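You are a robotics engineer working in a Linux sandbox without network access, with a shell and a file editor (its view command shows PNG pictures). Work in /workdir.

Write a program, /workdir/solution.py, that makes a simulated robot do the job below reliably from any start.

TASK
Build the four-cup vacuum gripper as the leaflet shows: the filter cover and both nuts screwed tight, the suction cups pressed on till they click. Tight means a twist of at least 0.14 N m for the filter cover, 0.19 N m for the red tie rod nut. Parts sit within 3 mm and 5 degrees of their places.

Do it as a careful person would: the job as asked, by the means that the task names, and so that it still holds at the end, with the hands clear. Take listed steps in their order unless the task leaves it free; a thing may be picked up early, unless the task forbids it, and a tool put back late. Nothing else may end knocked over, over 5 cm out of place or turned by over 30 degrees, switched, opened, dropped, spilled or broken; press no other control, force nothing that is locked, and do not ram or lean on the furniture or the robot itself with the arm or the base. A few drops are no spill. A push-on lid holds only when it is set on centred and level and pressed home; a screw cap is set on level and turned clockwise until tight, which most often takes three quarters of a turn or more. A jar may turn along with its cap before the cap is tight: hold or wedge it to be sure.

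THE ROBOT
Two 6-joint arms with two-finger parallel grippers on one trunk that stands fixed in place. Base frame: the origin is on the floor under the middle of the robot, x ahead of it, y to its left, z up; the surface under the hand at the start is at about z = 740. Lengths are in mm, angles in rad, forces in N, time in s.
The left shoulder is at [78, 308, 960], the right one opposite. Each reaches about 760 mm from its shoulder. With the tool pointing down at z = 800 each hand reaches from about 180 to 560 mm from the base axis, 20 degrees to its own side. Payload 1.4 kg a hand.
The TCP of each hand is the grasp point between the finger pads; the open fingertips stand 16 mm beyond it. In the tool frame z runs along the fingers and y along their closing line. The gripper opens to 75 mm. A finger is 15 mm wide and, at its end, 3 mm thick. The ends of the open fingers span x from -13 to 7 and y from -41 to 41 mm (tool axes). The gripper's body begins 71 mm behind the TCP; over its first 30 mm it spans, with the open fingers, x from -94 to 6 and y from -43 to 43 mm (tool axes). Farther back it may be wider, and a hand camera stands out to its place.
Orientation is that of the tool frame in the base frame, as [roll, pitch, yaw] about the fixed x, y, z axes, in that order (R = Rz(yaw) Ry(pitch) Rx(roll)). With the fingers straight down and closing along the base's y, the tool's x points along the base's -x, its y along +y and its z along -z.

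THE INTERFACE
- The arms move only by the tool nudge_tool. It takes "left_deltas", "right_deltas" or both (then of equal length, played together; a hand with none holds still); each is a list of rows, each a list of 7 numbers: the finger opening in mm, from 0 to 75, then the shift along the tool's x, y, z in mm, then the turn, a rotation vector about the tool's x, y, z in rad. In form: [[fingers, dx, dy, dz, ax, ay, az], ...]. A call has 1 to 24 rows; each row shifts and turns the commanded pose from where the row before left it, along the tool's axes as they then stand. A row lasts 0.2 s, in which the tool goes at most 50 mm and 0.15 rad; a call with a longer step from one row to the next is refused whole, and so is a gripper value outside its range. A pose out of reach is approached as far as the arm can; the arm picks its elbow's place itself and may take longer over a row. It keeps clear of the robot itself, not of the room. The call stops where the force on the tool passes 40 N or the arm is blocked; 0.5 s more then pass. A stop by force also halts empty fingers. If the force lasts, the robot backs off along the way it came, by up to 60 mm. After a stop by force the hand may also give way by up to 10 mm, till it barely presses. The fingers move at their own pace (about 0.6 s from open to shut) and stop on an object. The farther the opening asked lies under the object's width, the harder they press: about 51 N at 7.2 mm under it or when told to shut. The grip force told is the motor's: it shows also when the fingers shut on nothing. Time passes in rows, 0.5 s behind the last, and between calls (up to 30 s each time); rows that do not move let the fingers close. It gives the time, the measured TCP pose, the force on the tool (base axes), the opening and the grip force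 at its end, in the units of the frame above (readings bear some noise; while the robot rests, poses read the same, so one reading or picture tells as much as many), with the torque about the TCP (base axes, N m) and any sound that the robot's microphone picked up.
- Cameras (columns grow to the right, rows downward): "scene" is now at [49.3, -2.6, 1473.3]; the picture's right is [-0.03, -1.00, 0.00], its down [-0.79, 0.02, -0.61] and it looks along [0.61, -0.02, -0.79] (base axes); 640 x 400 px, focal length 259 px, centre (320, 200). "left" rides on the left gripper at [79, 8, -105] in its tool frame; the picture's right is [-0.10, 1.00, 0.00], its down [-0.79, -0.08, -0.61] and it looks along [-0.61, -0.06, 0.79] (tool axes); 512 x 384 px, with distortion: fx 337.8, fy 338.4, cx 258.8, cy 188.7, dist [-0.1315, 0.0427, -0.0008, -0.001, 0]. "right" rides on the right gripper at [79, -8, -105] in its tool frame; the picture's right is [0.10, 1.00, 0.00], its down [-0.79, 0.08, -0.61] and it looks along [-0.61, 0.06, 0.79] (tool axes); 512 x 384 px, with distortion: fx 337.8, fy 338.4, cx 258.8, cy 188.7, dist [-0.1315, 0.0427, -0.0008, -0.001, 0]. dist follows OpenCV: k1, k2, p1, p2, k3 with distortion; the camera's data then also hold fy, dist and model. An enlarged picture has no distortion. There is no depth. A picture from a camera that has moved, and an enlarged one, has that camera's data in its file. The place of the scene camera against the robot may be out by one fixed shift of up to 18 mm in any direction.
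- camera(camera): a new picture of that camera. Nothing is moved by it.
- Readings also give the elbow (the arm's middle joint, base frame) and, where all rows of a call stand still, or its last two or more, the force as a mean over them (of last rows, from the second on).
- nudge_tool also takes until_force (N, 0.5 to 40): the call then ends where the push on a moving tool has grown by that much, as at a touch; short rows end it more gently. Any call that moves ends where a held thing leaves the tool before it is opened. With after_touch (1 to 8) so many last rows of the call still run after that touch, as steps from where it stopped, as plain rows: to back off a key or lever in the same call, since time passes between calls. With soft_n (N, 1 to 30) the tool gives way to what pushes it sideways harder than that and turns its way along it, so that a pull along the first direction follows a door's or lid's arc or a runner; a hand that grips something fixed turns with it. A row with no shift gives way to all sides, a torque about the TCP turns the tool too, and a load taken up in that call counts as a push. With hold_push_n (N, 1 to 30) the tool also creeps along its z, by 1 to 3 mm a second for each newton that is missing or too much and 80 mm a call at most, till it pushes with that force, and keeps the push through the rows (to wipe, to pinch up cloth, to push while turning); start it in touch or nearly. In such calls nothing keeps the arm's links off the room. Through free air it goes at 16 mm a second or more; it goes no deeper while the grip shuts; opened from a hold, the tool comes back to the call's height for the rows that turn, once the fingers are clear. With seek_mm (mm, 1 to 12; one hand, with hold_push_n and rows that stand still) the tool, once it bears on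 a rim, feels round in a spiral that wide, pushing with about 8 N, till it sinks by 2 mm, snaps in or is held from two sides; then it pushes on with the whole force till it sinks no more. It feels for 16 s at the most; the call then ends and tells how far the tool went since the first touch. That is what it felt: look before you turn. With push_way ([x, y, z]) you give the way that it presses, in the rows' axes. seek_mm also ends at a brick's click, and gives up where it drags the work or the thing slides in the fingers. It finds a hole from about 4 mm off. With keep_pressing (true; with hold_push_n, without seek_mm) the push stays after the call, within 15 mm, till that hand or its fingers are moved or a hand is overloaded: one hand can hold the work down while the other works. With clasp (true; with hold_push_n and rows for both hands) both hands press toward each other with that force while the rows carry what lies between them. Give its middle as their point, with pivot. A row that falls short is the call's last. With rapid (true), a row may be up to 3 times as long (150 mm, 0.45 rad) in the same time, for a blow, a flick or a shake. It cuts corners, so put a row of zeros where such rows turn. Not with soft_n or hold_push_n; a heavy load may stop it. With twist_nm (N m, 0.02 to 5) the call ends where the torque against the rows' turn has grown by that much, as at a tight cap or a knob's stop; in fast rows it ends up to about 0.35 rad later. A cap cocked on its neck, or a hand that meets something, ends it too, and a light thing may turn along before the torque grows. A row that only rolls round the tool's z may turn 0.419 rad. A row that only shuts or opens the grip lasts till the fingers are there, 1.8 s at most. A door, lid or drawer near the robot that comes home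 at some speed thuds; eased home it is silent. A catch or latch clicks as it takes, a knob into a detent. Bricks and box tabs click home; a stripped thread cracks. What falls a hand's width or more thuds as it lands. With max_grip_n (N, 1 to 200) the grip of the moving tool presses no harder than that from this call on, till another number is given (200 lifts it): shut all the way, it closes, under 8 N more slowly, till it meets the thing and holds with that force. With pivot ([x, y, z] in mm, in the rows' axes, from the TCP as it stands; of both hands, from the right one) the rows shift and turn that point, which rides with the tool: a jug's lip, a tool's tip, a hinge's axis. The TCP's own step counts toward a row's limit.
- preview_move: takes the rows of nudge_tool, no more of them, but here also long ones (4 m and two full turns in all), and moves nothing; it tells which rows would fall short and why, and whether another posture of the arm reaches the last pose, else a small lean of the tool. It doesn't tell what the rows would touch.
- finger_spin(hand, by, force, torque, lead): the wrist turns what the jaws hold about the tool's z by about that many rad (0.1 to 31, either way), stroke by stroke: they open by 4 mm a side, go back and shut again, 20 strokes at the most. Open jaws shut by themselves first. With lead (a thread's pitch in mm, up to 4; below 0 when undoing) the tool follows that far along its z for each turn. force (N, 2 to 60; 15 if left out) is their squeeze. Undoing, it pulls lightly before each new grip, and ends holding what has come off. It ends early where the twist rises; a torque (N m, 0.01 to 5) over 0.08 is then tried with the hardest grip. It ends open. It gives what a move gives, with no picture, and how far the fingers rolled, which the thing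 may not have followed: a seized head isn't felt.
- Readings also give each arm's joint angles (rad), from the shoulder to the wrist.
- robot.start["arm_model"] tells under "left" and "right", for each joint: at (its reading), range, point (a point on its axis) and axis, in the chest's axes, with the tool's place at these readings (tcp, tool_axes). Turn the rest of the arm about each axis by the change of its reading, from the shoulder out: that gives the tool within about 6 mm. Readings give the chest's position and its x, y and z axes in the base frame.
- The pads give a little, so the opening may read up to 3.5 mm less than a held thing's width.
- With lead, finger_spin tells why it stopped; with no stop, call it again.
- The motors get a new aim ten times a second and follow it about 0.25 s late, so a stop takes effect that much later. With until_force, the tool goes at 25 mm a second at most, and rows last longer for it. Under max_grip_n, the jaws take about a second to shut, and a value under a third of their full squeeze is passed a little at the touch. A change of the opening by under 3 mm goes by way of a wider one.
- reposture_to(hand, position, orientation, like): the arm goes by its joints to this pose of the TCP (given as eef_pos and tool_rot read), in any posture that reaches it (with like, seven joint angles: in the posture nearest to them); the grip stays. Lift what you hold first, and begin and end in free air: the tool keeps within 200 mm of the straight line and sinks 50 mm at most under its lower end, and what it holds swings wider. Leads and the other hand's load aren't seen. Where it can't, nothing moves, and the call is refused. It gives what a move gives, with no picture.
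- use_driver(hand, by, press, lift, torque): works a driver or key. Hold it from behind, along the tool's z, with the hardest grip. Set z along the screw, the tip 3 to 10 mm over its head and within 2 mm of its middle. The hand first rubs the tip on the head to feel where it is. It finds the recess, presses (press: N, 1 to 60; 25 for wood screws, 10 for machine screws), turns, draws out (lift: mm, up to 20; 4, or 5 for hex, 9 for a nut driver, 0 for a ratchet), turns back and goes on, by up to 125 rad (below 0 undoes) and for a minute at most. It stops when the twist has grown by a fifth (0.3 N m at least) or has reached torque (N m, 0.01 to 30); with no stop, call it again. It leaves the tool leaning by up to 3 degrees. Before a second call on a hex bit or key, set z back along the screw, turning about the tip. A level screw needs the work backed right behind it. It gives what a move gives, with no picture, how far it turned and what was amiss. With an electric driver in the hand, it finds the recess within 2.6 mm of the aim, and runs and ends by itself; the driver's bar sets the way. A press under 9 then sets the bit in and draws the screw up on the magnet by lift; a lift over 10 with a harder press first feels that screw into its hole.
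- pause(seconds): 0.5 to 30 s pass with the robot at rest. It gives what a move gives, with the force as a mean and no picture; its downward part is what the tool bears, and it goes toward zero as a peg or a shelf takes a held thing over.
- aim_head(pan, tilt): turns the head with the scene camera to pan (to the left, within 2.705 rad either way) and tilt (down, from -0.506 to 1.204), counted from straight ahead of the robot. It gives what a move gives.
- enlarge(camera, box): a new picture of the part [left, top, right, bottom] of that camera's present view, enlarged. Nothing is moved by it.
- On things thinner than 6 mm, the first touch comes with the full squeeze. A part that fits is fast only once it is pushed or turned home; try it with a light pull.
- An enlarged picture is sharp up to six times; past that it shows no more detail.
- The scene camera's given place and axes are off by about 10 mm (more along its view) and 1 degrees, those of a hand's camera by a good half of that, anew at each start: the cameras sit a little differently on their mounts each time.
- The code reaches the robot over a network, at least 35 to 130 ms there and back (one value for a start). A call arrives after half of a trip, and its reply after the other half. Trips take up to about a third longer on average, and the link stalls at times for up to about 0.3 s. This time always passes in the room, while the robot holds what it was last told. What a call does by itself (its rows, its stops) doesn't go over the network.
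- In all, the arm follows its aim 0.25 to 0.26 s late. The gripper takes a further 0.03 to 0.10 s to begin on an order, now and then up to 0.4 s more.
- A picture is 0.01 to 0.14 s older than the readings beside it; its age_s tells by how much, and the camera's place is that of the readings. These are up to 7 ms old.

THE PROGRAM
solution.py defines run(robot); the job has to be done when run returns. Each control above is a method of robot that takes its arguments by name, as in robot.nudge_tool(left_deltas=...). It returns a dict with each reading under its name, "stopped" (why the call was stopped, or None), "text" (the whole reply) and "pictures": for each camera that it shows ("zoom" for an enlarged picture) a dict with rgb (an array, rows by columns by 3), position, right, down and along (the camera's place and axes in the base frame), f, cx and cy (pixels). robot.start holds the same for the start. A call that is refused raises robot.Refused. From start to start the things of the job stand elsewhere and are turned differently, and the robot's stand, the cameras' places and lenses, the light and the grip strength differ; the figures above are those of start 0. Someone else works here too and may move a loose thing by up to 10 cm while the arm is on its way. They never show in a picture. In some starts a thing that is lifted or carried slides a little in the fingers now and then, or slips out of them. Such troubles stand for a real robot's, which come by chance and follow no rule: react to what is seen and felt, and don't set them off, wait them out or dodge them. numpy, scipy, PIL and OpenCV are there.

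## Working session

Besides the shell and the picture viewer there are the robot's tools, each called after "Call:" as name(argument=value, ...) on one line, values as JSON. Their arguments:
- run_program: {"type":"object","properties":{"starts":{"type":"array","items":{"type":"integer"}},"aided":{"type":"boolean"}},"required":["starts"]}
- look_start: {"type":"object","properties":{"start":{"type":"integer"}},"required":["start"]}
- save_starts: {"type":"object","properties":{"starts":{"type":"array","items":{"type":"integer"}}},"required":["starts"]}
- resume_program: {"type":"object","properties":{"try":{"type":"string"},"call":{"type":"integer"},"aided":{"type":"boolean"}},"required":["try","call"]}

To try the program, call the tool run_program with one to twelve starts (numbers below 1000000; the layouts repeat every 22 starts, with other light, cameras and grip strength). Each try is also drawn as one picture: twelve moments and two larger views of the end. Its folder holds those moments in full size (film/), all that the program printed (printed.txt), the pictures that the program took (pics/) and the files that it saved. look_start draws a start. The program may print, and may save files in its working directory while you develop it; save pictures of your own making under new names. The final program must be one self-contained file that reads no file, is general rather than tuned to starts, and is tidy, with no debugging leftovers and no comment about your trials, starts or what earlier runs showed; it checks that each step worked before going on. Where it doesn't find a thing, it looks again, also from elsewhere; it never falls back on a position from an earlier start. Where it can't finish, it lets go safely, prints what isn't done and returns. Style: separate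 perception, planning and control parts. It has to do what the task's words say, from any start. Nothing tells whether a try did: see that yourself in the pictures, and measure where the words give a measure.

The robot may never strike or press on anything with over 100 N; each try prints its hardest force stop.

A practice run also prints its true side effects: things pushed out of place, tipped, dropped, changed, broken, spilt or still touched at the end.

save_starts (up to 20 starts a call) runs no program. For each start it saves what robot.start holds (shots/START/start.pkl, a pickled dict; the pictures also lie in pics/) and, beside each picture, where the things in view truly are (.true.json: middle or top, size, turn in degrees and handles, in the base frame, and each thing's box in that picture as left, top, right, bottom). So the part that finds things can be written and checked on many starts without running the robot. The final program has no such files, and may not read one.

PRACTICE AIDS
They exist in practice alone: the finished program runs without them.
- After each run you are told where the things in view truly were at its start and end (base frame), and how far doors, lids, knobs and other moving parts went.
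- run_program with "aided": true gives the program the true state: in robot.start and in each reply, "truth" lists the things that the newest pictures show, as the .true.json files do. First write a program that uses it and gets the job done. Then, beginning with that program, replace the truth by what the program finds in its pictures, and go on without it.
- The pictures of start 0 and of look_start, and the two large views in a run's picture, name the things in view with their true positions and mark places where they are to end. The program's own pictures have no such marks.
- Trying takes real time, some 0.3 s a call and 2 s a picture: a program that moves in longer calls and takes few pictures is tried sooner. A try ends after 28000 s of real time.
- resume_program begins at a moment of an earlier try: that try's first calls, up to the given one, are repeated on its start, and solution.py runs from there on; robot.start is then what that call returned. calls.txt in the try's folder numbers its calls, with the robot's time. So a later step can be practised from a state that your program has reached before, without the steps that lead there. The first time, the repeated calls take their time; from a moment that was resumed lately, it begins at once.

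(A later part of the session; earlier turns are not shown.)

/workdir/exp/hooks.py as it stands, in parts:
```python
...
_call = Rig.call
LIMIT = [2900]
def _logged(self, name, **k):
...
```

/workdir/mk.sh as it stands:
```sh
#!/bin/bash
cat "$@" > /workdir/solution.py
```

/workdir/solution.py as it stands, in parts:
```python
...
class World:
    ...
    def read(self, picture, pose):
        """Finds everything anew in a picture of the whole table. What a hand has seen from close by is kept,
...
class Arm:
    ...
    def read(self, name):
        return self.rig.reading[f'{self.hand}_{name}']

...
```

```bash
cd /workdir && cat src/i_control.py; sleep 100; cat tmp/m1.txt tmp/m2.txt | cut -c1-400
```

```text
# ======================================================================================
# Control: the robot's calls
# ======================================================================================

ROW_SHIFT, ROW_TURN, MOST_ROWS = 45.0, 0.14, 24
HAND_PICTURE, SCENE_PICTURE = vec(512, 384), vec(640, 400)


def picture_pose(picture):
    axes = np.c_[picture['right'], picture['down'], picture['along']]
    return Pose(Rotation.from_matrix(axes).as_matrix(), picture['position'])


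class Rig:
    """The robot and its newest readings."""

    def __init__(self, robot):
        self.robot, self.reading, self.snaps = robot, robot.start, 0

    def call(self, name, **arguments):
        try:
            reply = getattr(self.robot, name)(**arguments)
        except self.robot.Refused as refusal:
            raise Setback(f'the robot refused {name}: {refusal}')
        if 'left_eef_pos' in reply:
            self.reading = reply
        self.snaps += any('heard' in line and ('snap' in line or 'click' in line) for line in reply['text'].splitlines())
        return reply

    def enlarge(self, camera, box):
        return self.call('enlarge', camera=camera, box=[float(edge) for edge in box])['pictures']['zoom']

    def scan_table(self):
        """The table in one picture, stitched from enlargements by the scene camera, and that camera's pose."""
        whole = self.call('camera', camera='scene')['pictures']['scene']
        view = View(whole, picture_pose(whole))
        corners = view.project([(x, y, TABLE_Z + 10) for x in (185, 860) for y in (-660, 780)])
        low, high = np.maximum(corners.min(0), 0), np.minimum(corners.max(0), SCENE_PICTURE)
        tile = SCENE_PICTURE / 4
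        counts = np.ceil((high - low - (20, 15)) / (tile - (20, 15))).astype(int)
        starts = [np.linspace(low[k], high[k] - tile[k], counts[k]).round() for k in range(2)]
        return stitch([self.enlarge('scene', (u, v, u + tile[0], v + tile[1])) for v in starts[1] for u in starts[0]]), view.pose


class Arm:
    """Moves one hand by its true pose, and looks through its camera.

    The joints are soft. `push` is the downward force that the hand is meant to put on what it touches, or
    minus the weight that it carries; the command leads the joints by as much as they give way under it.
    A move counts from where the arm is; one that goes `onward` counts from where the last one was aimed,
    so that whatever a touch has kept the arm from doing is taken back."""

    def __init__(self, rig, hand):
        self.rig, self.hand, self.model = rig, hand, ArmModel(hand)
        self.lens = rig.reading['pictures'][hand]
        self.opening, self.balance, self.load, self.hold = 75.0, np.ones(3), None, None
        self.push, self.aim = 0.0, self.q
        outward = SIDE[hand] * 0.55
        self.parking = self.joints(Pose(tool_axes(outward, 0.55), shoulder(hand) + 290 * heading(outward) + 190 * UP))

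    def read(self, name):
        return self.rig.reading[f'{self.hand}_{name}']

    @property
    def read_pose(self):
        return Pose(Rotation.from_euler('xyz', self.read('tool_rot')).as_matrix(), self.read('eef_pos'))

    @property
    def q(self):
        pose = self.read_pose
        q = joints_for(self.hand, pose.R, pose.p)
        return np.delete(self.read('joint angles'), 2) if np.isnan(q).any() else q

    @property
    def pose(self):
        return self.model.tool(self.q)

    @property
    def width(self):
        return float(self.read('grip_width'))

    @property
    def twist(self):
        """The torque against a clockwise turn."""
        return float(self.read('ft_torque')[2])

    @property
    def held(self):
        """The load at its place in the base frame."""
        return self.load.at(self.pose * self.load.pose)

    @property
    def parked(self):
        return np.abs(self.q - self.parking).max() < 0.1

    def joints(self, pose):
        q = self.model.joints(pose)
        if np.isnan(q).any():
            raise Setback('a pose is out of reach')
        return q

    def send(self, rows, **options):
        """Plays rows till they end or the robot stops; gives the reason for the stop, or None."""
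        for first in range(0, len(rows), MOST_ROWS):
            reply = self.rig.call('nudge_tool', **{self.hand + '_deltas': rows[first:first + MOST_ROWS]}, **options)
            if reply['stopped']:
                self.push, self.aim = min(self.push, 0.0), self.q
                return reply['stopped']
        return None

    def grip(self, opening, **options):
        self.opening = opening
        self.send([[float(opening)] + [0.0] * 6], **options)

    def play(self, path, push=None, onward=False, **options):
        """Goes through joint readings, one a row, and on the first rows changes over to a new push."""
        change = 0.0 if push is None else push - self.push
        pushes = self.push + change * np.minimum(1, np.arange(len(path) + 1) / min(len(path), 1 + abs(change) // 3))
        poses = [tool_pose(self.hand, q + giving(self.hand, q, -force * UP))
                 for q, force in zip([self.aim if onward else self.q] + list(path), pushes)]
        steps = [a.inv() * b for a, b in zip(poses, poses[1:])]
        self.push, self.aim = pushes[-1], path[-1]
        return self.send([[float(value) for value in (self.opening, *step.p, *rotvec(step.R))] for step in steps], **options)

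    def travel(self, corners, pace=1.0):
        """Goes through joint readings in straight lines of the joints."""
        path, last = [], self.q
        for corner in corners:
            for count in itertools.count(1):
                leg = list(np.linspace(last, corner, count + 1))
                poses = [tool_pose(self.hand, q) for q in leg]
                steps = np.array([a.twist_to(b) for a, b in zip(poses, poses[1:])])
                if np.all(np.linalg.norm(steps.reshape(-1, 2, 3), axis=2) <= pace * vec(ROW_SHIFT, ROW_TURN)):
                    break
            path, last = path + leg[1:], corner
        return self.play(path)

    def move(self, goal, step=6.0, push=None, onward=False):
        """Goes to a pose in a straight line, by about so many mm a row, starting and ending gently."""
        start = self.model.tool(self.aim) if onward else self.pose
        twist, change = start.twist_to(goal), 0.0 if push is None else abs(push - self.push)
        count = math.ceil(max(norm(twist[:3]) / step, norm(twist[3:]) / (step * 0.005), change / 3, 3))
        shares = 0.5 - 0.5 * np.cos(np.r_[1:count + 1, count] * math.pi / count)
        return self.play([self.joints(start.nudged(twist * share)) for share in shares], push, onward)

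    def descend(self, goal, heights):
        """Comes down toward a pose by stages; each one corrects what the friction of the joints has left."""
        for stage in [goal.shifted(height * UP) for height in heights]:
            self.move(stage)
            for _ in range(2):
                if norm(self.pose.p - stage.p) > 4.0:
                    say('again', tw(self.pose, stage))  #dev
                    self.move(self.pose.nudged(0.6 * self.pose.twist_to(stage)), 1.5)
            if norm(self.pose.p - stage.p) > 6.0:
                self.move(self.pose.shifted(25 * UP))
                raise Setback('the hand does not get where it should')

    def press(self, push):
        self.move(self.model.tool(self.aim), push=push, onward=True)

    def seek(self, radius, push=5.0):
        """Lets the robot feel round for the mouth that the load rests beside, and push it in."""
        way = [float(value) for value in self.pose.R.T @ -UP]
        self.send([[float(self.opening)] + [0.0] * 6] * 2, hold_push_n=push, seek_mm=radius, push_way=way)
        force = self.read('wrist_force')[2]
        self.push, self.aim = force if force > 3 else 0.0, self.q

    def roll(self, goal, step, push=None, onward=False, **options):
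        """Goes to a pose by turning evenly about the vertical, by about so many rad a row."""
        start = self.model.tool(self.aim) if onward else self.pose
        twist = start.twist_to(goal)
        count = max(2, math.ceil(norm(twist[3:]) / step), math.ceil(norm(twist[:3]) / 4))
        return self.play([self.joints(start.nudged(twist * k / count)) for k in range(1, count + 1)], push, onward, **options)

    def relax(self):
        """Stops pressing on what the hand touches."""
        self.move(self.pose, push=0.0, onward=True)

    def box_around(self, points, least):
        """The part of the camera's plain picture, at least so many pixels wide, that shows some points."""
        local = self.model.camera(self.q).inv()(points)
        flat = local[:, :2] / np.maximum(local[:, 2:], 20)
        square = np.minimum((flat ** 2).sum(1, keepdims=True), 1.2)
        k1, k2 = self.lens['dist'][:2]
        pixels = flat * (1 + k1 * square + k2 * square ** 2) * self.lens['f'] + (self.lens['cx'], self.lens['cy'])
        size = HAND_PICTURE * np.clip((np.ptp(pixels, axis=0) / HAND_PICTURE).max(), least / HAND_PICTURE[0], 1)
        low = np.clip((pixels.min(0) + pixels.max(0) - size) / 2, 0, HAND_PICTURE - size)
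        return (*low, *(low + size))

    def look(self, points=None, least=128):
        """A view through the hand's camera, enlarged to the given points if there are any."""
        box = (0, 0, *HAND_PICTURE) if points is None else self.box_around(points, least)
        screens = [(hand_shape(self.width, 0.7), self.model.mount.inv())]
        return View(self.rig.enlarge(self.hand, box), self.model.camera(self.q), self.balance, screens)
0 left 0 sim 941 cpu 16 legs 27 maxcost 2.5 | SITE [310.  20. 740.] 90 ['filter cover', 'spring']
1 left 0 sim 1064 cpu 19 legs 30 maxcost 3.6 | SITE [380. 140. 740.] 90 ['spacer', 'spacer']
2 left 0 sim 997 cpu 18 legs 30 maxcost 2.2 | SITE [350.  30. 740.] 60 ['filter cover']
3 left 0 sim 921 cpu 14 legs 26 maxcost 2.2 | SITE [370. -20. 740.] 80 ['nut']
4 left 0 sim 1079 cpu 21 legs 32 maxcost 5.3 | SITE [380.  20. 740.] 90 ['suction cup', 'spacer', 'spring']
5 left 0 sim 981 cpu 15 legs 27 maxcost 1.9 | SITE [410.  50. 740.] 90 []
10 left 0 sim 891 cpu 13 legs 24 maxcost 1.3 | SITE [380. 140. 740.] 100 ['nut']
11 left 0 sim 978 cpu 18 legs 28 maxcost 2.4 | SITE [320. 110. 740.] 80 ['suction cup']
12 left 0 sim 1063 cpu 19 legs 30 maxcost 2.2 | SITE [360. 120. 740.] 70 []
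13 left 0 sim 994 cpu 17 legs 28 maxcost 3.6 | SITE [310.  70. 740.] 80 ['spacer']
14 left 0 sim 959 cpu 16 legs 27 maxcost 2.6 | SITE [380. -90. 740.] 120 ['suction cup']
15 left 0 sim 1021 cpu 18 legs 30 maxcost 3.3 | SITE [380. -10. 740.] 90 ['suction cup', 'filter cover', 'plunger']
```

```bash
cd /workdir && sleep 60; cat tmp/m1.txt tmp/m2.txt | cut -c1-260 | grep -E '^(6|7|8|9|16|17|18|19) '; sed -i 's/LIMIT = \[2900\]/LIMIT = [3600]/' exp/hooks.py; ./mk.sh src/*.py exp/hooks.py; python3 -c "import ast;ast.parse(open('solution.py').read())"
```

```text
6 left 0 sim 953 cpu 14 legs 26 maxcost 2.3 | SITE [410. 140. 740.] 70 ['plunger']
7 left 0 sim 1005 cpu 17 legs 28 maxcost 2.2 | SITE [340. 130. 740.] 90 []
8 left 0 sim 989 cpu 18 legs 29 maxcost 3.5 | SITE [320.  60. 740.] 80 ['suction cup', 'suction cup']
9 left 0 sim 1102 cpu 23 legs 32 maxcost 3.1 | SITE [350.  60. 740.] 70 ['filter cover', 'nut']
16 left 0 sim 1132 cpu 23 legs 32 maxcost 3.4 | SITE [410. 140. 740.] 80 []
17 left 0 sim 921 cpu 13 legs 25 maxcost 2.5 | SITE [380. -20. 740.] 110 ['spacer']
18 left 0 sim 983 cpu 15 legs 27 maxcost 2.4 | SITE [370. 100. 740.] 90 ['filter cover']
19 left 0 sim 972 cpu 15 legs 27 maxcost 3.4 | SITE [330.  80. 740.] 60 ['nut', 'spring']
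```

Call:
run_program(starts=[20,21,27,28,29,32,33,34,39,40,47,53], aided=true)

```text
start 20: the program ran to its end; ended at 2501 s after 1386 calls; force stops 0; side effects: none; picture: runs/026_start20/film.png
truly, at the start (base frame, mm): gripper flange middle [531.0, 129.0, 796.0], turned -46.0 degrees; filter element middle [331.0, 70.0, 753.0], turned 72.0 degrees; spacer tube middle [372.0, 231.0, 762.0], turned -63.0 degrees; spacer tube middle [539.0, 250.0, 750.0], turned 177.0 degrees; carrier bar middle [515.0, 532.0, 765.0], turned -21.0 degrees; keeper bar middle [387.0, 407.0, 752.0], turned -10.0 degrees; coil spring middle [327.0, -208.0, 758.0], turned 0.0 degrees; cup plunger middle [355.0, 10.0, 770.0], turned 22.0 degrees; coil spring middle [565.0, -33.0, 750.0], turned 66.0 degrees; cup plunger middle [446.0, -76.0, 770.0], turned -85.0 degrees; coil spring middle [655.0, -58.0, 750.0], turned 81.0 degrees; cup plunger middle [699.0, -274.0, 770.0], turned 18.0 degrees; coil spring middle [608.0, -120.0, 749.0], turned -103.0 degrees; cup plunger middle [579.0, -313.0, 778.0], turned -173.0 degrees; filter cover middle [395.0, 331.0, 760.0], turned -116.0 degrees; red tie rod nut middle [345.0, -41.0, 755.0], turned -87.0 degrees
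truly, at the end (base frame, mm): gripper flange middle [446.0, 133.0, 796.0], turned -102.0 degrees; filter element middle [445.0, 133.0, 773.0], turned 79.0 degrees; spacer tube middle [463.0, 211.0, 774.0], turned -81.0 degrees; spacer tube middle [429.0, 54.0, 774.0], turned -43.0 degrees; carrier bar middle [446.0, 133.0, 814.0], turned -102.0 degrees; keeper bar middle [446.0, 134.0, 836.0], turned 77.0 degrees; coil spring middle [455.0, 172.0, 816.0], turned -124.0 degrees; cup plunger middle [454.0, 173.0, 823.0], turned 34.0 degrees; coil spring middle [438.0, 95.0, 816.0], turned 122.0 degrees; cup plunger middle [437.0, 95.0, 823.0], turned -133.0 degrees; coil spring middle [471.0, 250.0, 816.0], turned -163.0 degrees; cup plunger middle [420.0, 16.0, 823.0], turned -14.0 degrees; coil spring middle [420.0, 17.0, 816.0], turned -62.0 degrees; filter cover middle [446.0, 133.0, 780.0], turned -145.0 degrees; red tie rod nut middle [463.0, 211.0, 855.0], turned 92.0 degrees; red tie rod nut middle [429.0, 55.0, 855.0], turned 127.0 degrees
The vacuum gripper is built.

start 21: the program ran to its end; ended at 45 s after 135 calls; force stops 0; side effects: none; picture: runs/026_start21/film.png
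truly, at the start (base frame, mm): gripper flange middle [247.0, 421.0, 796.0], turned -52.0 degrees; filter element middle [317.0, 483.0, 753.0], turned -99.0 degrees; spacer tube middle [-2.0, 736.0, 770.0], turned -80.0 degrees; spacer tube middle [49.0, 660.0, 770.0], turned 57.0 degrees; carrier bar middle [319.0, 656.0, 758.0], turned -43.0 degrees; keeper bar middle [252.0, 633.0, 751.0], turned -40.0 degrees; coil spring middle [410.0, 127.0, 758.0], turned 15.0 degrees; cup plunger middle [433.0, 177.0, 778.0], turned -111.0 degrees; coil spring middle [410.0, 484.0, 750.0], turned 139.0 degrees; cup plunger middle [523.0, 407.0, 770.0], turned 135.0 degrees; coil spring middle [505.0, 20.0, 749.0], turned -131.0 degrees; cup plunger middle [576.0, 360.0, 770.0], turned -165.0 degrees; coil spring middle [778.0, 360.0, 750.0], turned -124.0 degrees; cup plunger middle [409.0, 413.0, 770.0], turned -117.0 degrees; filter cover middle [-77.0, 614.0, 760.0], turned 84.0 degrees; red tie rod nut middle [308.0, 270.0, 755.0], turned -23.0 degrees
truly, at the end (base frame, mm): gripper flange middle [247.0, 421.0, 796.0], turned -52.0 degrees; filter element middle [317.0, 483.0, 753.0], turned -99.0 degrees; carrier bar middle [319.0, 656.0, 758.0], turned -43.0 degrees; keeper bar middle [252.0, 633.0, 751.0], turned -40.0 degrees; coil spring middle [410.0, 127.0, 758.0], turned 15.0 degrees; cup plunger middle [433.0, 177.0, 778.0], turned -111.0 degrees; coil spring middle [410.0, 484.0, 750.0], turned 139.0 degrees; cup plunger middle [523.0, 407.0, 770.0], turned 135.0 degrees; coil spring middle [505.0, 20.0, 749.0], turned -131.0 degrees; cup plunger middle [576.0, 360.0, 770.0], turned -165.0 degrees; coil spring middle [778.0, 360.0, 750.0], turned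 -124.0 degrees; cup plunger middle [409.0, 413.0, 770.0], turned -117.0 degrees; red tie rod nut middle [308.0, 270.0, 755.0], turned -23.0 degrees; red tie rod nut middle [233.0, 249.0, 755.0], turned 139.0 degrees; suction cup middle [647.0, 417.0, 752.0], turned 7.0 degrees; suction cup middle [376.0, 78.0, 752.0], turned -162.0 degrees
Setback: the flange, a board or the leaflet is not in view.
Setback: the flange, a board or the leaflet is not in view.
Setback: the flange, a board or the leaflet is not in view.
Setback: the flange, a board or the leaflet is not in view.
Setback: the flange, a board or the leaflet is not in view.
Setback: the flange, a board or the leaflet is not in view.
Setback: the flange, a board or the leaflet is not in view.
This step has failed too often.
Not done: filter element, filter cover, spacer, spacer, carrier bar, spring, spring, spring, spring, plunger, plunger, plunger, plunger, keeper bar, nut, nut, suction cup, suction cup, suction cup, suction cup.

start 27: the program ran to its end; ended at 2062 s after 1147 calls; force stops 0; side effects: none; picture: runs/026_start27/film.png
truly, at the start (base frame, mm): gripper flange middle [432.0, -19.0, 796.0], turned -89.0 degrees; filter element middle [293.0, 40.0, 753.0], turned -61.0 degrees; spacer tube middle [568.0, 66.0, 762.0], turned -19.0 degrees; spacer tube middle [267.0, -33.0, 762.0], turned 58.0 degrees; carrier bar middle [442.0, 371.0, 766.0], turned -5.0 degrees; keeper bar middle [350.0, 262.0, 752.0], turned -176.0 degrees; coil spring middle [499.0, -557.0, 750.0], turned 86.0 degrees; cup plunger middle [440.0, -349.0, 778.0], turned -173.0 degrees; coil spring middle [656.0, -362.0, 750.0], turned -56.0 degrees; cup plunger middle [361.0, -456.0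, 778.0], turned 18.0 degrees; coil spring middle [530.0, -410.0, 758.0], turned -141.0 degrees; cup plunger middle [591.0, -122.0, 770.0], turned 58.0 degrees; coil spring middle [224.0, -428.0, 750.0], turned 102.0 degrees; cup plunger middle [632.0, -495.0, 770.0], turned 18.0 degrees; filter cover middle [326.0, 96.0, 752.0], turned 53.0 degrees; red tie rod nut middle [275.0, -291.0, 763.0], turned 77.0 degrees
truly, at the end (base frame, mm): gripper flange middle [356.0, -68.0, 796.0], turned -132.0 degrees; filter element middle [355.0, -68.0, 773.0], turned -102.0 degrees; spacer tube middle [302.0, -128.0, 774.0], turned -142.0 degrees; spacer tube middle [409.0, -8.0, 774.0], turned 142.0 degrees; carrier bar middle [355.0, -68.0, 814.0], turned 48.0 degrees; keeper bar middle [355.0, -67.0, 836.0], turned -132.0 degrees; cup plunger middle [329.0, -98.0, 823.0], turned -179.0 degrees; coil spring middle [275.0, -157.0, 816.0], turned -1.0 degrees; coil spring middle [382.0, -38.0, 816.0], turned -88.0 degrees; cup plunger middle [276.0, -157.0, 823.0], turned -158.0 degrees; cup plunger middle [435.0, 22.0, 823.0], turned -32.0 degrees; filter cover middle [356.0, -68.0, 780.0], turned 56.0 degrees; red tie rod nut middle [409.0, -8.0, 855.0], turned 58.0 degrees; red tie rod nut middle [302.0, -128.0, 855.0], turned 145.0 degrees; suction cup middle [329.0, -98.0, 858.0], turned 81.0 degrees; suction cup middle [382.0, -38.0, 858.0], turned 122.0 degrees
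Setback: the suction cup is not where it was.
The vacuum gripper is built.

start 28: the program ran to its end; ended at 2533 s after 1479 calls; force stops 0; side effects: none; picture: runs/026_start28/film.png
truly, at the start (base frame, mm): gripper flange middle [454.0, 159.0, 796.0], turned -88.0 degrees; filter element middle [515.0, 493.0, 761.0], turned -154.0 degrees; spacer tube middle [447.0, 535.0, 770.0], turned -16.0 degrees; spacer tube middle [499.0, 570.0, 770.0], turned -92.0 degrees; carrier bar middle [457.0, 674.0, 758.0], turned -160.0 degrees; keeper bar middle [335.0, 419.0, 752.0], turned 85.0 degrees; coil spring middle [302.0, 229.0, 750.0], turned 27.0 degrees; cup plunger middle [303.0, 12.0, 770.0], turned -106.0 degrees; coil spring middle [529.0, -171.0, 758.0], turned 64.0 degrees; cup plunger middle [352.0, 161.0, 770.0], turned -44.0 degrees; cup plunger middle [384.0, -133.0, 778.0], turned -37.0 degrees; coil spring middle [650.0, -279.0, 750.0], turned -99.0 degrees; cup plunger middle [482.0, -360.0, 770.0], turned -35.0 degrees; filter cover middle [574.0, 219.0, 752.0], turned 31.0 degrees; red tie rod nut middle [428.0, -75.0, 763.0], turned 33.0 degrees; red tie rod nut middle [473.0, -7.0, 755.0], turned 94.0 degrees
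truly, at the end (base frame, mm): gripper flange middle [415.0, 108.0, 796.0], turned -119.0 degrees; filter element middle [415.0, 108.0, 773.0], turned 77.0 degrees; spacer tube middle [453.0, 178.0, 774.0], turned -48.0 degrees; spacer tube middle [377.0, 38.0, 774.0], turned -93.0 degrees; carrier bar middle [414.0, 108.0, 814.0], turned 61.0 degrees; keeper bar middle [415.0, 109.0, 836.0], turned 61.0 degrees; coil spring middle [433.0, 143.0, 816.0], turned 89.0 degrees; cup plunger middle [395.0, 73.0, 823.0], turned 88.0 degrees; coil spring middle [395.0, 73.0, 816.0], turned 152.0 degrees; cup plunger middle [433.0, 143.0, 823.0], turned -45.0 degrees; coil spring middle [357.0, 3.0, 816.0], turned -15.0 degrees; cup plunger middle [472.0, 213.0, 823.0], turned -9.0 degrees; coil spring middle [472.0, 213.0, 816.0], turned -27.0 degrees; filter cover middle [415.0, 108.0, 780.0], turned -2.0 degrees; red tie rod nut middle [377.0, 38.0, 855.0], turned 138.0 degrees; red tie rod nut middle [453.0, 178.0, 855.0], turned 63.0 degrees
Setback: the flange has slipped out of the fingers.
Setback: the arm was stopped on its way: stopped in row 1 (left hand): the held thing left the tool; the commanded pose is now the measured one.
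Setback: the filter cover is not where it was.
Setback: a pose is out of reach.
Setback: a pose is out of reach.
Setback: the hand does not get where it should.
The vacuum gripper is built.

start 29: the program ran to its end; ended at 2089 s after 1154 calls; force stops 0; side effects: none; picture: runs/026_start29/film.png
truly, at the start (base frame, mm): gripper flange middle [446.0, 91.0, 796.0], turned 13.0 degrees; filter element middle [597.0, 315.0, 761.0], turned 75.0 degrees; spacer tube middle [431.0, 485.0, 762.0], turned -79.0 degrees; spacer tube middle [598.0, 266.0, 770.0], turned -98.0 degrees; carrier bar middle [545.0, 406.0, 766.0], turned -178.0 degrees; keeper bar middle [485.0, 358.0, 752.0], turned 1.0 degrees; coil spring middle [338.0, -58.0, 750.0], turned 94.0 degrees; cup plunger middle [396.0, -126.0, 770.0], turned 75.0 degrees; coil spring middle [576.0, -420.0, 750.0], turned 40.0 degrees; cup plunger middle [421.0, -322.0, 778.0], turned -52.0 degrees; coil spring middle [365.0, -306.0, 758.0], turned -166.0 degrees; cup plunger middle [479.0, -95.0, 770.0], turned 10.0 degrees; coil spring middle [339.0, -97.0, 750.0], turned -173.0 degrees; cup plunger middle [595.0, -42.0, 770.0], turned 90.0 degrees; filter cover middle [550.0, -20.0, 752.0], turned 174.0 degrees; red tie rod nut middle [442.0, -45.0, 755.0], turned -142.0 degrees
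truly, at the end (base frame, mm): gripper flange middle [362.0, 121.0, 796.0], turned -97.0 degrees; spacer tube middle [372.0, 200.0, 774.0], turned 164.0 degrees; spacer tube middle [352.0, 42.0, 774.0], turned -100.0 degrees; carrier bar middle [361.0, 121.0, 814.0], turned 83.0 degrees; keeper bar middle [361.0, 121.0, 836.0], turned -97.0 degrees; coil spring middle [356.0, 82.0, 816.0], turned -72.0 degrees; cup plunger middle [366.0, 161.0, 823.0], turned -107.0 degrees; cup plunger middle [356.0, 81.0, 823.0], turned 53.0 degrees; coil spring middle [366.0, 161.0, 816.0], turned -145.0 degrees; cup plunger middle [346.0, 2.0, 823.0], turned 102.0 degrees; filter cover middle [362.0, 121.0, 780.0], turned 156.0 degrees; red tie rod nut middle [372.0, 201.0, 855.0], turned 20.0 degrees; red tie rod nut middle [352.0, 42.0, 855.0], turned -162.0 degrees; suction cup middle [376.0, 240.0, 858.0], turned -163.0 degrees; suction cup middle [356.0, 81.0, 858.0], turned -41.0 degrees; suction cup middle [346.0, 2.0, 858.0], turned 133.0 degrees
The vacuum gripper is built.

start 32: the program ran to its end; ended at 2244 s after 1273 calls; force stops 0; side effects: none; picture: runs/026_start32/film.png
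truly, at the start (base frame, mm): gripper flange middle [498.0, 125.0, 796.0], turned -137.0 degrees; filter element middle [451.0, 290.0, 753.0], turned 180.0 degrees; spacer tube middle [583.0, 327.0, 762.0], turned -89.0 degrees; spacer tube middle [531.0, 419.0, 770.0], turned -84.0 degrees; carrier bar middle [394.0, 580.0, 766.0], turned 30.0 degrees; keeper bar middle [400.0, 460.0, 752.0], turned 0.0 degrees; coil spring middle [355.0, -248.0, 758.0], turned 140.0 degrees; cup plunger middle [404.0, -28.0, 770.0], turned -36.0 degrees; coil spring middle [468.0, -315.0, 750.0], turned -163.0 degrees; cup plunger middle [293.0, 20.0, 770.0], turned 136.0 degrees; coil spring middle [355.0, -108.0, 758.0], turned -114.0 degrees; cup plunger middle [235.0, -180.0, 770.0], turned 9.0 degrees; coil spring middle [406.0, -328.0, 750.0], turned -138.0 degrees; cup plunger middle [493.0, -31.0, 770.0], turned -60.0 degrees; filter cover middle [277.0, 172.0, 752.0], turned 50.0 degrees; red tie rod nut middle [303.0, -153.0, 763.0], turned -135.0 degrees
truly, at the end (base frame, mm): gripper flange middle [425.0, 130.0, 796.0], turned -127.0 degrees; filter element middle [425.0, 129.0, 773.0], turned 113.0 degrees; spacer tube middle [377.0, 66.0, 774.0], turned -129.0 degrees; carrier bar middle [426.0, 130.0, 814.0], turned 53.0 degrees; keeper bar middle [425.0, 130.0, 836.0], turned -127.0 degrees; cup plunger middle [449.0, 162.0, 823.0], turned 10.0 degrees; cup plunger middle [401.0, 98.0, 823.0], turned -14.0 degrees; coil spring middle [401.0, 98.0, 816.0], turned -115.0 degrees; coil spring middle [497.0, 226.0, 816.0], turned 147.0 degrees; cup plunger middle [497.0, 226.0, 823.0], turned -29.0 degrees; filter cover middle [425.0, 130.0, 780.0], turned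 43.0 degrees; red tie rod nut middle [474.0, 194.0, 855.0], turned 107.0 degrees; red tie rod nut middle [377.0, 66.0, 855.0], turned 84.0 degrees; suction cup middle [497.0, 226.0, 858.0], turned -117.0 degrees; suction cup middle [449.0, 162.0, 858.0], turned 160.0 degrees; suction cup middle [401.0, 98.0, 858.0], turned -169.0 degrees
Setback: the spring does not go into its place.
The vacuum gripper is built.

start 33: the program ran to its end; ended at 2021 s after 1191 calls; force stops 0; side effects: none; picture: runs/026_start33/film.png
truly, at the start (base frame, mm): gripper flange middle [569.0, 106.0, 796.0], turned 56.0 degrees; filter element middle [437.0, 59.0, 753.0], turned -145.0 degrees; spacer tube middle [485.0, -34.0, 762.0], turned -28.0 degrees; spacer tube middle [626.0, 279.0, 762.0], turned -26.0 degrees; carrier bar middle [405.0, 495.0, 764.0], turned 156.0 degrees; keeper bar middle [423.0, 362.0, 752.0], turned 1.0 degrees; coil spring middle [564.0, -158.0, 758.0], turned -98.0 degrees; cup plunger middle [476.0, -426.0, 770.0], turned -49.0 degrees; coil spring middle [325.0, -410.0, 750.0], turned -65.0 degrees; cup plunger middle [384.0, -63.0, 770.0], turned 39.0 degrees; coil spring middle [682.0, -409.0, 750.0], turned -105.0 degrees; cup plunger middle [519.0, -413.0, 770.0], turned 7.0 degrees; coil spring middle [549.0, -248.0, 758.0], turned 89.0 degrees; cup plunger middle [643.0, -343.0, 770.0], turned -157.0 degrees; filter cover middle [421.0, 138.0, 752.0], turned -88.0 degrees; red tie rod nut middle [510.0, -95.0, 755.0], turned 116.0 degrees
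truly, at the end (base frame, mm): gripper flange middle [293.0, 116.0, 796.0], turned -121.0 degrees; filter element middle [293.0, 117.0, 773.0], turned -177.0 degrees; spacer tube middle [252.0, 48.0, 774.0], turned -106.0 degrees; carrier bar middle [293.0, 117.0, 814.0], turned 59.0 degrees; keeper bar middle [293.0, 117.0, 836.0], turned -121.0 degrees; coil spring middle [354.0, 220.0, 816.0], turned -73.0 degrees; cup plunger middle [313.0, 151.0, 823.0], turned 30.0 degrees; coil spring middle [313.0, 151.0, 816.0], turned 97.0 degrees; cup plunger middle [231.0, 14.0, 823.0], turned -134.0 degrees; filter cover middle [293.0, 116.0, 780.0], turned -74.0 degrees; red tie rod nut middle [252.0, 48.0, 855.0], turned 74.0 degrees; red tie rod nut middle [334.0, 185.0, 855.0], turned -62.0 degrees; suction cup middle [272.0, 83.0, 858.0], turned -20.0 degrees; suction cup middle [313.0, 151.0, 858.0], turned -123.0 degrees; suction cup middle [354.0, 220.0, 858.0], turned -112.0 degrees; suction cup middle [231.0, 14.0, 858.0], turned 162.0 degrees
Setback: the suction cup is not where it was.
Setback: the flange is not where it was.
Setback: the flange is not where it was.
The vacuum gripper is built.

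start 34: the program ran to its end; ended at 1974 s after 1124 calls; force stops 0; side effects: none; picture: runs/026_start34/film.png
truly, at the start (base frame, mm): gripper flange middle [546.0, 159.0, 796.0], turned -49.0 degrees; filter element middle [661.0, 365.0, 753.0], turned -68.0 degrees; spacer tube middle [464.0, 369.0, 770.0], turned 109.0 degrees; spacer tube middle [531.0, 365.0, 770.0], turned 105.0 degrees; carrier bar middle [478.0, 632.0, 758.0], turned -146.0 degrees; keeper bar middle [500.0, 410.0, 752.0], turned 0.0 degrees; coil spring middle [435.0, -57.0, 750.0], turned 84.0 degrees; cup plunger middle [548.0, -399.0, 770.0], turned 129.0 degrees; coil spring middle [550.0, -293.0, 758.0], turned -76.0 degrees; cup plunger middle [427.0, -193.0, 778.0], turned 101.0 degrees; coil spring middle [442.0, -6.0, 750.0], turned -11.0 degrees; cup plunger middle [651.0, -15.0, 770.0], turned 3.0 degrees; coil spring middle [593.0, 21.0, 750.0], turned 116.0 degrees; cup plunger middle [405.0, -286.0, 778.0], turned 76.0 degrees; filter cover middle [592.0, 320.0, 760.0], turned -162.0 degrees; red tie rod nut middle [362.0, -181.0, 763.0], turned 85.0 degrees
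truly, at the end (base frame, mm): gripper flange middle [364.0, 135.0, 796.0], turned -115.0 degrees; spacer tube middle [399.0, 208.0, 774.0], turned -13.0 degrees; spacer tube middle [330.0, 63.0, 774.0], turned 28.0 degrees; carrier bar middle [364.0, 135.0, 814.0], turned 64.0 degrees; keeper bar middle [364.0, 135.0, 836.0], turned -116.0 degrees; coil spring middle [347.0, 99.0, 816.0], turned -97.0 degrees; cup plunger middle [381.0, 171.0, 823.0], turned -23.0 degrees; cup plunger middle [417.0, 243.0, 823.0], turned -96.0 degrees; coil spring middle [381.0, 171.0, 816.0], turned 2.0 degrees; cup plunger middle [312.0, 27.0, 823.0], turned -29.0 degrees; coil spring middle [312.0, 27.0, 816.0], turned 114.0 degrees; cup plunger middle [346.0, 99.0, 823.0], turned 105.0 degrees; filter cover middle [364.0, 135.0, 780.0], turned -45.0 degrees; red tie rod nut middle [399.0, 207.0, 855.0], turned -8.0 degrees; red tie rod nut middle [330.0, 63.0, 855.0], turned -170.0 degrees; suction cup middle [417.0, 243.0, 858.0], turned -35.0 degrees
The vacuum gripper is built.

start 39: the program ran to its end; ended at 2125 s after 1166 calls; force stops 0; side effects: none; picture: runs/026_start39/film.png
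truly, at the start (base frame, mm): gripper flange middle [455.0, -57.0, 796.0], turned -150.0 degrees; filter element middle [343.0, 472.0, 753.0], turned 94.0 degrees; spacer tube middle [338.0, 89.0, 762.0], turned -96.0 degrees; spacer tube middle [252.0, 198.0, 770.0], turned -81.0 degrees; carrier bar middle [388.0, 343.0, 766.0], turned -8.0 degrees; keeper bar middle [406.0, 256.0, 752.0], turned -2.0 degrees; coil spring middle [657.0, -271.0, 750.0], turned 165.0 degrees; cup plunger middle [305.0, 7.0, 770.0], turned -99.0 degrees; coil spring middle [260.0, -2.0, 750.0], turned 120.0 degrees; cup plunger middle [296.0, -468.0, 770.0], turned -117.0 degrees; coil spring middle [290.0, -120.0, 750.0], turned -93.0 degrees; cup plunger middle [300.0, -220.0, 778.0], turned -1.0 degrees; coil spring middle [306.0, -347.0, 758.0], turned -8.0 degrees; cup plunger middle [293.0, -399.0, 778.0], turned -159.0 degrees; filter cover middle [429.0, 71.0, 752.0], turned 86.0 degrees; red tie rod nut middle [302.0, -161.0, 755.0], turned -87.0 degrees
truly, at the end (base frame, mm): gripper flange middle [385.0, -39.0, 796.0], turned -77.0 degrees; spacer tube middle [403.0, -117.0, 774.0], turned 34.0 degrees; spacer tube middle [368.0, 40.0, 774.0], turned 64.0 degrees; carrier bar middle [386.0, -38.0, 814.0], turned -78.0 degrees; keeper bar middle [386.0, -39.0, 836.0], turned -77.0 degrees; cup plunger middle [394.0, -78.0, 823.0], turned -89.0 degrees; coil spring middle [411.0, -155.0, 816.0], turned 131.0 degrees; coil spring middle [394.0, -77.0, 816.0], turned -99.0 degrees; cup plunger middle [377.0, 1.0, 823.0], turned -66.0 degrees; filter cover middle [385.0, -39.0, 780.0], turned -168.0 degrees; red tie rod nut middle [403.0, -117.0, 855.0], turned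 -122.0 degrees; red tie rod nut middle [368.0, 40.0, 855.0], turned -166.0 degrees; suction cup middle [377.0, 1.0, 858.0], turned -155.0 degrees; suction cup middle [394.0, -78.0, 858.0], turned 170.0 degrees; suction cup middle [411.0, -155.0, 858.0], turned 108.0 degrees; suction cup middle [359.0, 79.0, 858.0], turned -161.0 degrees
The vacuum gripper is built.

start 40: the program ran to its end; ended at 1775 s after 1197 calls; force stops 0; side effects: none; picture: runs/026_start40/film.png
truly, at the start (base frame, mm): gripper flange middle [497.0, -18.0, 796.0], turned -134.0 degrees; filter element middle [267.0, 298.0, 761.0], turned 158.0 degrees; spacer tube middle [213.0, 234.0, 762.0], turned -45.0 degrees; spacer tube middle [250.0, 34.0, 762.0], turned 70.0 degrees; carrier bar middle [381.0, 507.0, 763.0], turned 126.0 degrees; keeper bar middle [497.0, 293.0, 752.0], turned -1.0 degrees; coil spring middle [573.0, -158.0, 750.0], turned 53.0 degrees; cup plunger middle [356.0, -82.0, 770.0], turned -63.0 degrees; coil spring middle [243.0, -9.0, 750.0], turned -154.0 degrees; cup plunger middle [300.0, -432.0, 770.0], turned -158.0 degrees; coil spring middle [274.0, -130.0, 750.0], turned 45.0 degrees; cup plunger middle [355.0, -401.0, 778.0], turned -140.0 degrees; coil spring middle [366.0, -470.0, 750.0], turned -78.0 degrees; cup plunger middle [269.0, -194.0, 778.0], turned -115.0 degrees; filter cover middle [346.0, 105.0, 752.0], turned 12.0 degrees; red tie rod nut middle [356.0, -347.0, 763.0], turned 82.0 degrees
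truly, at the end (base frame, mm): gripper flange middle [382.0, 91.0, 796.0], turned -108.0 degrees; filter element middle [381.0, 91.0, 773.0], turned -147.0 degrees; spacer tube middle [406.0, 168.0, 774.0], turned -163.0 degrees; spacer tube middle [357.0, 15.0, 774.0], turned -141.0 degrees; carrier bar middle [381.0, 91.0, 814.0], turned -108.0 degrees; keeper bar middle [497.0, 293.0, 752.0], turned -1.0 degrees; coil spring middle [418.0, 205.0, 816.0], turned 157.0 degrees; cup plunger middle [369.0, 54.0, 823.0], turned 101.0 degrees; coil spring middle [393.0, 129.0, 816.0], turned 164.0 degrees; cup plunger middle [393.0, 130.0, 823.0], turned -53.0 degrees; coil spring middle [369.0, 54.0, 816.0], turned -168.0 degrees; cup plunger middle [344.0, -22.0, 823.0], turned 160.0 degrees; cup plunger middle [108.0, -196.0, 55.0], turned -129.0 degrees; filter cover middle [382.0, 91.0, 780.0], turned 36.0 degrees; red tie rod nut middle [356.0, -347.0, 763.0], turned 82.0 degrees; red tie rod nut middle [427.0, -136.0, 753.0], turned -3.0 degrees
Setback: the arm was stopped on its way: stopped in row 19 (left hand): the held thing left the tool; the commanded pose is now the measured one.
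Setback: the plunger is not where it was.
Setback: no plunger is to be seen.
Setback: no plunger is to be seen.
Setback: no plunger is to be seen.
Setback: no plunger is to be seen.
Setback: no plunger is to be seen.
Setback: no plunger is to be seen.
Setback: no plunger is to be seen.
This step has failed too often.
Not done: plunger, keeper bar, nut, nut, suction cup, suction cup, suction cup, suction cup.

start 47: the program ran to its end; ended at 2702 s after 1571 calls; force stops 0; side effects: none; picture: runs/026_start47/film.png
truly, at the start (base frame, mm): gripper flange middle [547.0, 50.0, 796.0], turned -90.0 degrees; filter element middle [447.0, 548.0, 753.0], turned 22.0 degrees; spacer tube middle [696.0, 62.0, 762.0], turned -7.0 degrees; spacer tube middle [540.0, 561.0, 762.0], turned 101.0 degrees; carrier bar middle [499.0, 439.0, 766.0], turned -1.0 degrees; keeper bar middle [404.0, 267.0, 752.0], turned 66.0 degrees; coil spring middle [457.0, -88.0, 750.0], turned 137.0 degrees; cup plunger middle [629.0, 69.0, 770.0], turned -28.0 degrees; coil spring middle [298.0, -92.0, 750.0], turned 137.0 degrees; cup plunger middle [646.0, -50.0, 770.0], turned -52.0 degrees; coil spring middle [432.0, -178.0, 758.0], turned -169.0 degrees; cup plunger middle [413.0, -249.0, 778.0], turned 145.0 degrees; coil spring middle [364.0, -325.0, 758.0], turned -141.0 degrees; cup plunger middle [527.0, -384.0, 770.0], turned -2.0 degrees; filter cover middle [515.0, 189.0, 752.0], turned 41.0 degrees; red tie rod nut middle [373.0, -38.0, 755.0], turned 166.0 degrees
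truly, at the end (base frame, mm): gripper flange middle [373.0, 20.0, 796.0], turned -120.0 degrees; filter element middle [372.0, 20.0, 773.0], turned -130.0 degrees; spacer tube middle [333.0, -49.0, 774.0], turned -132.0 degrees; spacer tube middle [413.0, 89.0, 774.0], turned 38.0 degrees; carrier bar middle [373.0, 20.0, 814.0], turned 59.0 degrees; keeper bar middle [372.0, 20.0, 836.0], turned 59.0 degrees; cup plunger middle [434.0, 123.0, 823.0], turned -138.0 degrees; cup plunger middle [311.0, -83.0, 823.0], turned -146.0 degrees; coil spring middle [312.0, -83.0, 816.0], turned -114.0 degrees; cup plunger middle [393.0, 55.0, 823.0], turned -9.0 degrees; filter cover middle [373.0, 20.0, 780.0], turned -13.0 degrees; red tie rod nut middle [413.0, 89.0, 855.0], turned 148.0 degrees; red tie rod nut middle [332.0, -49.0, 855.0], turned 133.0 degrees; suction cup middle [352.0, -15.0, 858.0], turned -50.0 degrees; suction cup middle [434.0, 123.0, 858.0], turned -18.0 degrees; suction cup middle [311.0, -83.0, 858.0], turned -78.0 degrees
Setback: the filter element does not go into its place.
Setback: the spacer has slipped out of the fingers.
Setback: the spring does not go into its place.
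Setback: the spring does not go into its place.
Setback: the nut does not lie in the fingers as it should.
Setback: the hand does not get where it should.
Setback: the arm was stopped on its way: stopped in row 13 (right hand): the held thing left the tool; the commanded pose is now the measured one.
Setback: a pose is out of reach.
The vacuum gripper is built.

start 53: the program ran to its end; ended at 2528 s after 1483 calls; force stops 0; side effects: none; picture: runs/026_start53/film.png
truly, at the start (base frame, mm): gripper flange middle [473.0, 42.0, 796.0], turned 20.0 degrees; filter element middle [390.0, 274.0, 761.0], turned -81.0 degrees; spacer tube middle [470.0, 532.0, 762.0], turned 76.0 degrees; spacer tube middle [679.0, 71.0, 762.0], turned 51.0 degrees; carrier bar middle [460.0, 399.0, 766.0], turned -3.0 degrees; keeper bar middle [648.0, 260.0, 744.0], turned -88.0 degrees; cup plunger middle [376.0, -171.0, 778.0], turned -44.0 degrees; coil spring middle [320.0, -225.0, 750.0], turned -33.0 degrees; cup plunger middle [635.0, -245.0, 778.0], turned -157.0 degrees; coil spring middle [343.0, -375.0, 750.0], turned -56.0 degrees; cup plunger middle [383.0, -94.0, 770.0], turned -171.0 degrees; coil spring middle [612.0, -85.0, 750.0], turned 94.0 degrees; cup plunger middle [410.0, -261.0, 778.0], turned 61.0 degrees; filter cover middle [414.0, 161.0, 752.0], turned 93.0 degrees; red tie rod nut middle [327.0, 5.0, 755.0], turned -122.0 degrees; red tie rod nut middle [700.0, -223.0, 755.0], turned 18.0 degrees
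truly, at the end (base frame, mm): gripper flange middle [360.0, 53.0, 796.0], turned -126.0 degrees; filter element middle [360.0, 53.0, 773.0], turned -96.0 degrees; spacer tube middle [407.0, 118.0, 774.0], turned 8.0 degrees; carrier bar middle [360.0, 53.0, 814.0], turned 54.0 degrees; keeper bar middle [360.0, 54.0, 836.0], turned -126.0 degrees; filter cover middle [360.0, 53.0, 780.0], turned 77.0 degrees; red tie rod nut middle [313.0, -12.0, 855.0], turned -51.0 degrees; red tie rod nut middle [407.0, 118.0, 855.0], turned -18.0 degrees; suction cup middle [430.0, 151.0, 858.0], turned 10.0 degrees; suction cup middle [336.0, 21.0, 858.0], turned 141.0 degrees; suction cup middle [289.0, -44.0, 858.0], turned -13.0 degrees; suction cup middle [383.0, 86.0, 858.0], turned -2.0 degrees
Setback: the spring does not go into its place.
Setback: the nut is not where it was.
Setback: the nut is not where it was.
The vacuum gripper is built.
```

```bash
cd /workdir && ls runs/026_start21 runs/026_start21/pics | head -30
```

```text
runs/026_start21:
calls.txt
film
film.png
log.txt
moves.txt
pics
printed.txt
solution.py

runs/026_start21/pics:
000_left.json
000_left.png
000_right.json
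000_right.png
000_scene.json
000_scene.png
005_scene.json
005_scene.png
006_zoom.json
006_zoom.png
007_zoom.json
007_zoom.png
008_zoom.json
008_zoom.png
009_zoom.json
009_zoom.png
010_zoom.json
010_zoom.png
011_zoom.json
```

Call:
look_start(start=21)

```text
time_s: 0.0
left_eef_pos: [268.1, 323.5, 961.8]
left_tool_rot: [3.14, -0.005, 3.141]
left_wrist_force: [-0.3, 0.6, 0.0]
left_ft_torque: [-0.01, -0.05, 0.01]
left_grip_width: 75.0
left_finger_force: 0.0
left_joint angles: [-0.091, -0.065, 0.0, 1.96, 1.25, 1.574, -0.091]
left_elbow: [63.0, 299.9, 1222.8]
right_eef_pos: [267.2, 52.1, 960.8]
right_tool_rot: [3.141, -0.005, -3.14]
right_wrist_force: [-0.4, -0.1, -0.7]
right_ft_torque: [0.01, -0.02, -0.03]
right_grip_width: 75.0
right_finger_force: 0.1
right_joint angles: [0.949, 0.667, 0.0, 1.012, 1.466, 1.567, 0.948]
right_elbow: [167.1, -151.0, 1167.1]
chest position: [-0.1, 0.1, 960.0]
chest axes: [[1.0, 0.0, 0.0], [0.0, 1.0, 0.0], [0.0, 0.0, 1.0]]
head pan, tilt: [0.836, 1.058]
pictures: runs/027_start21/pics/000_scene.png, runs/027_start21/pics/000_right.png, runs/027_start21/pics/000_left.png
```

View /workdir/runs/027_start21/pics/000_scene.png

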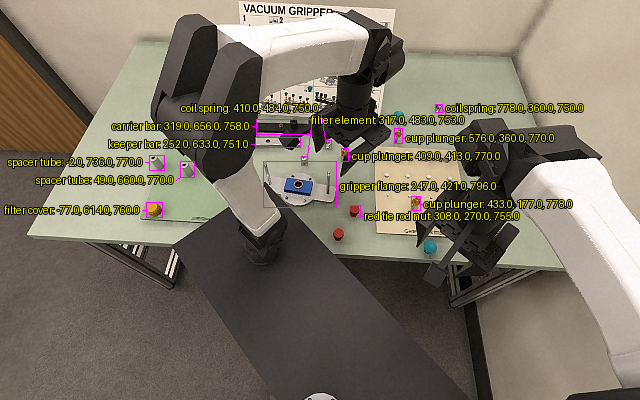

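View /workdir/runs/026_start21/film.png

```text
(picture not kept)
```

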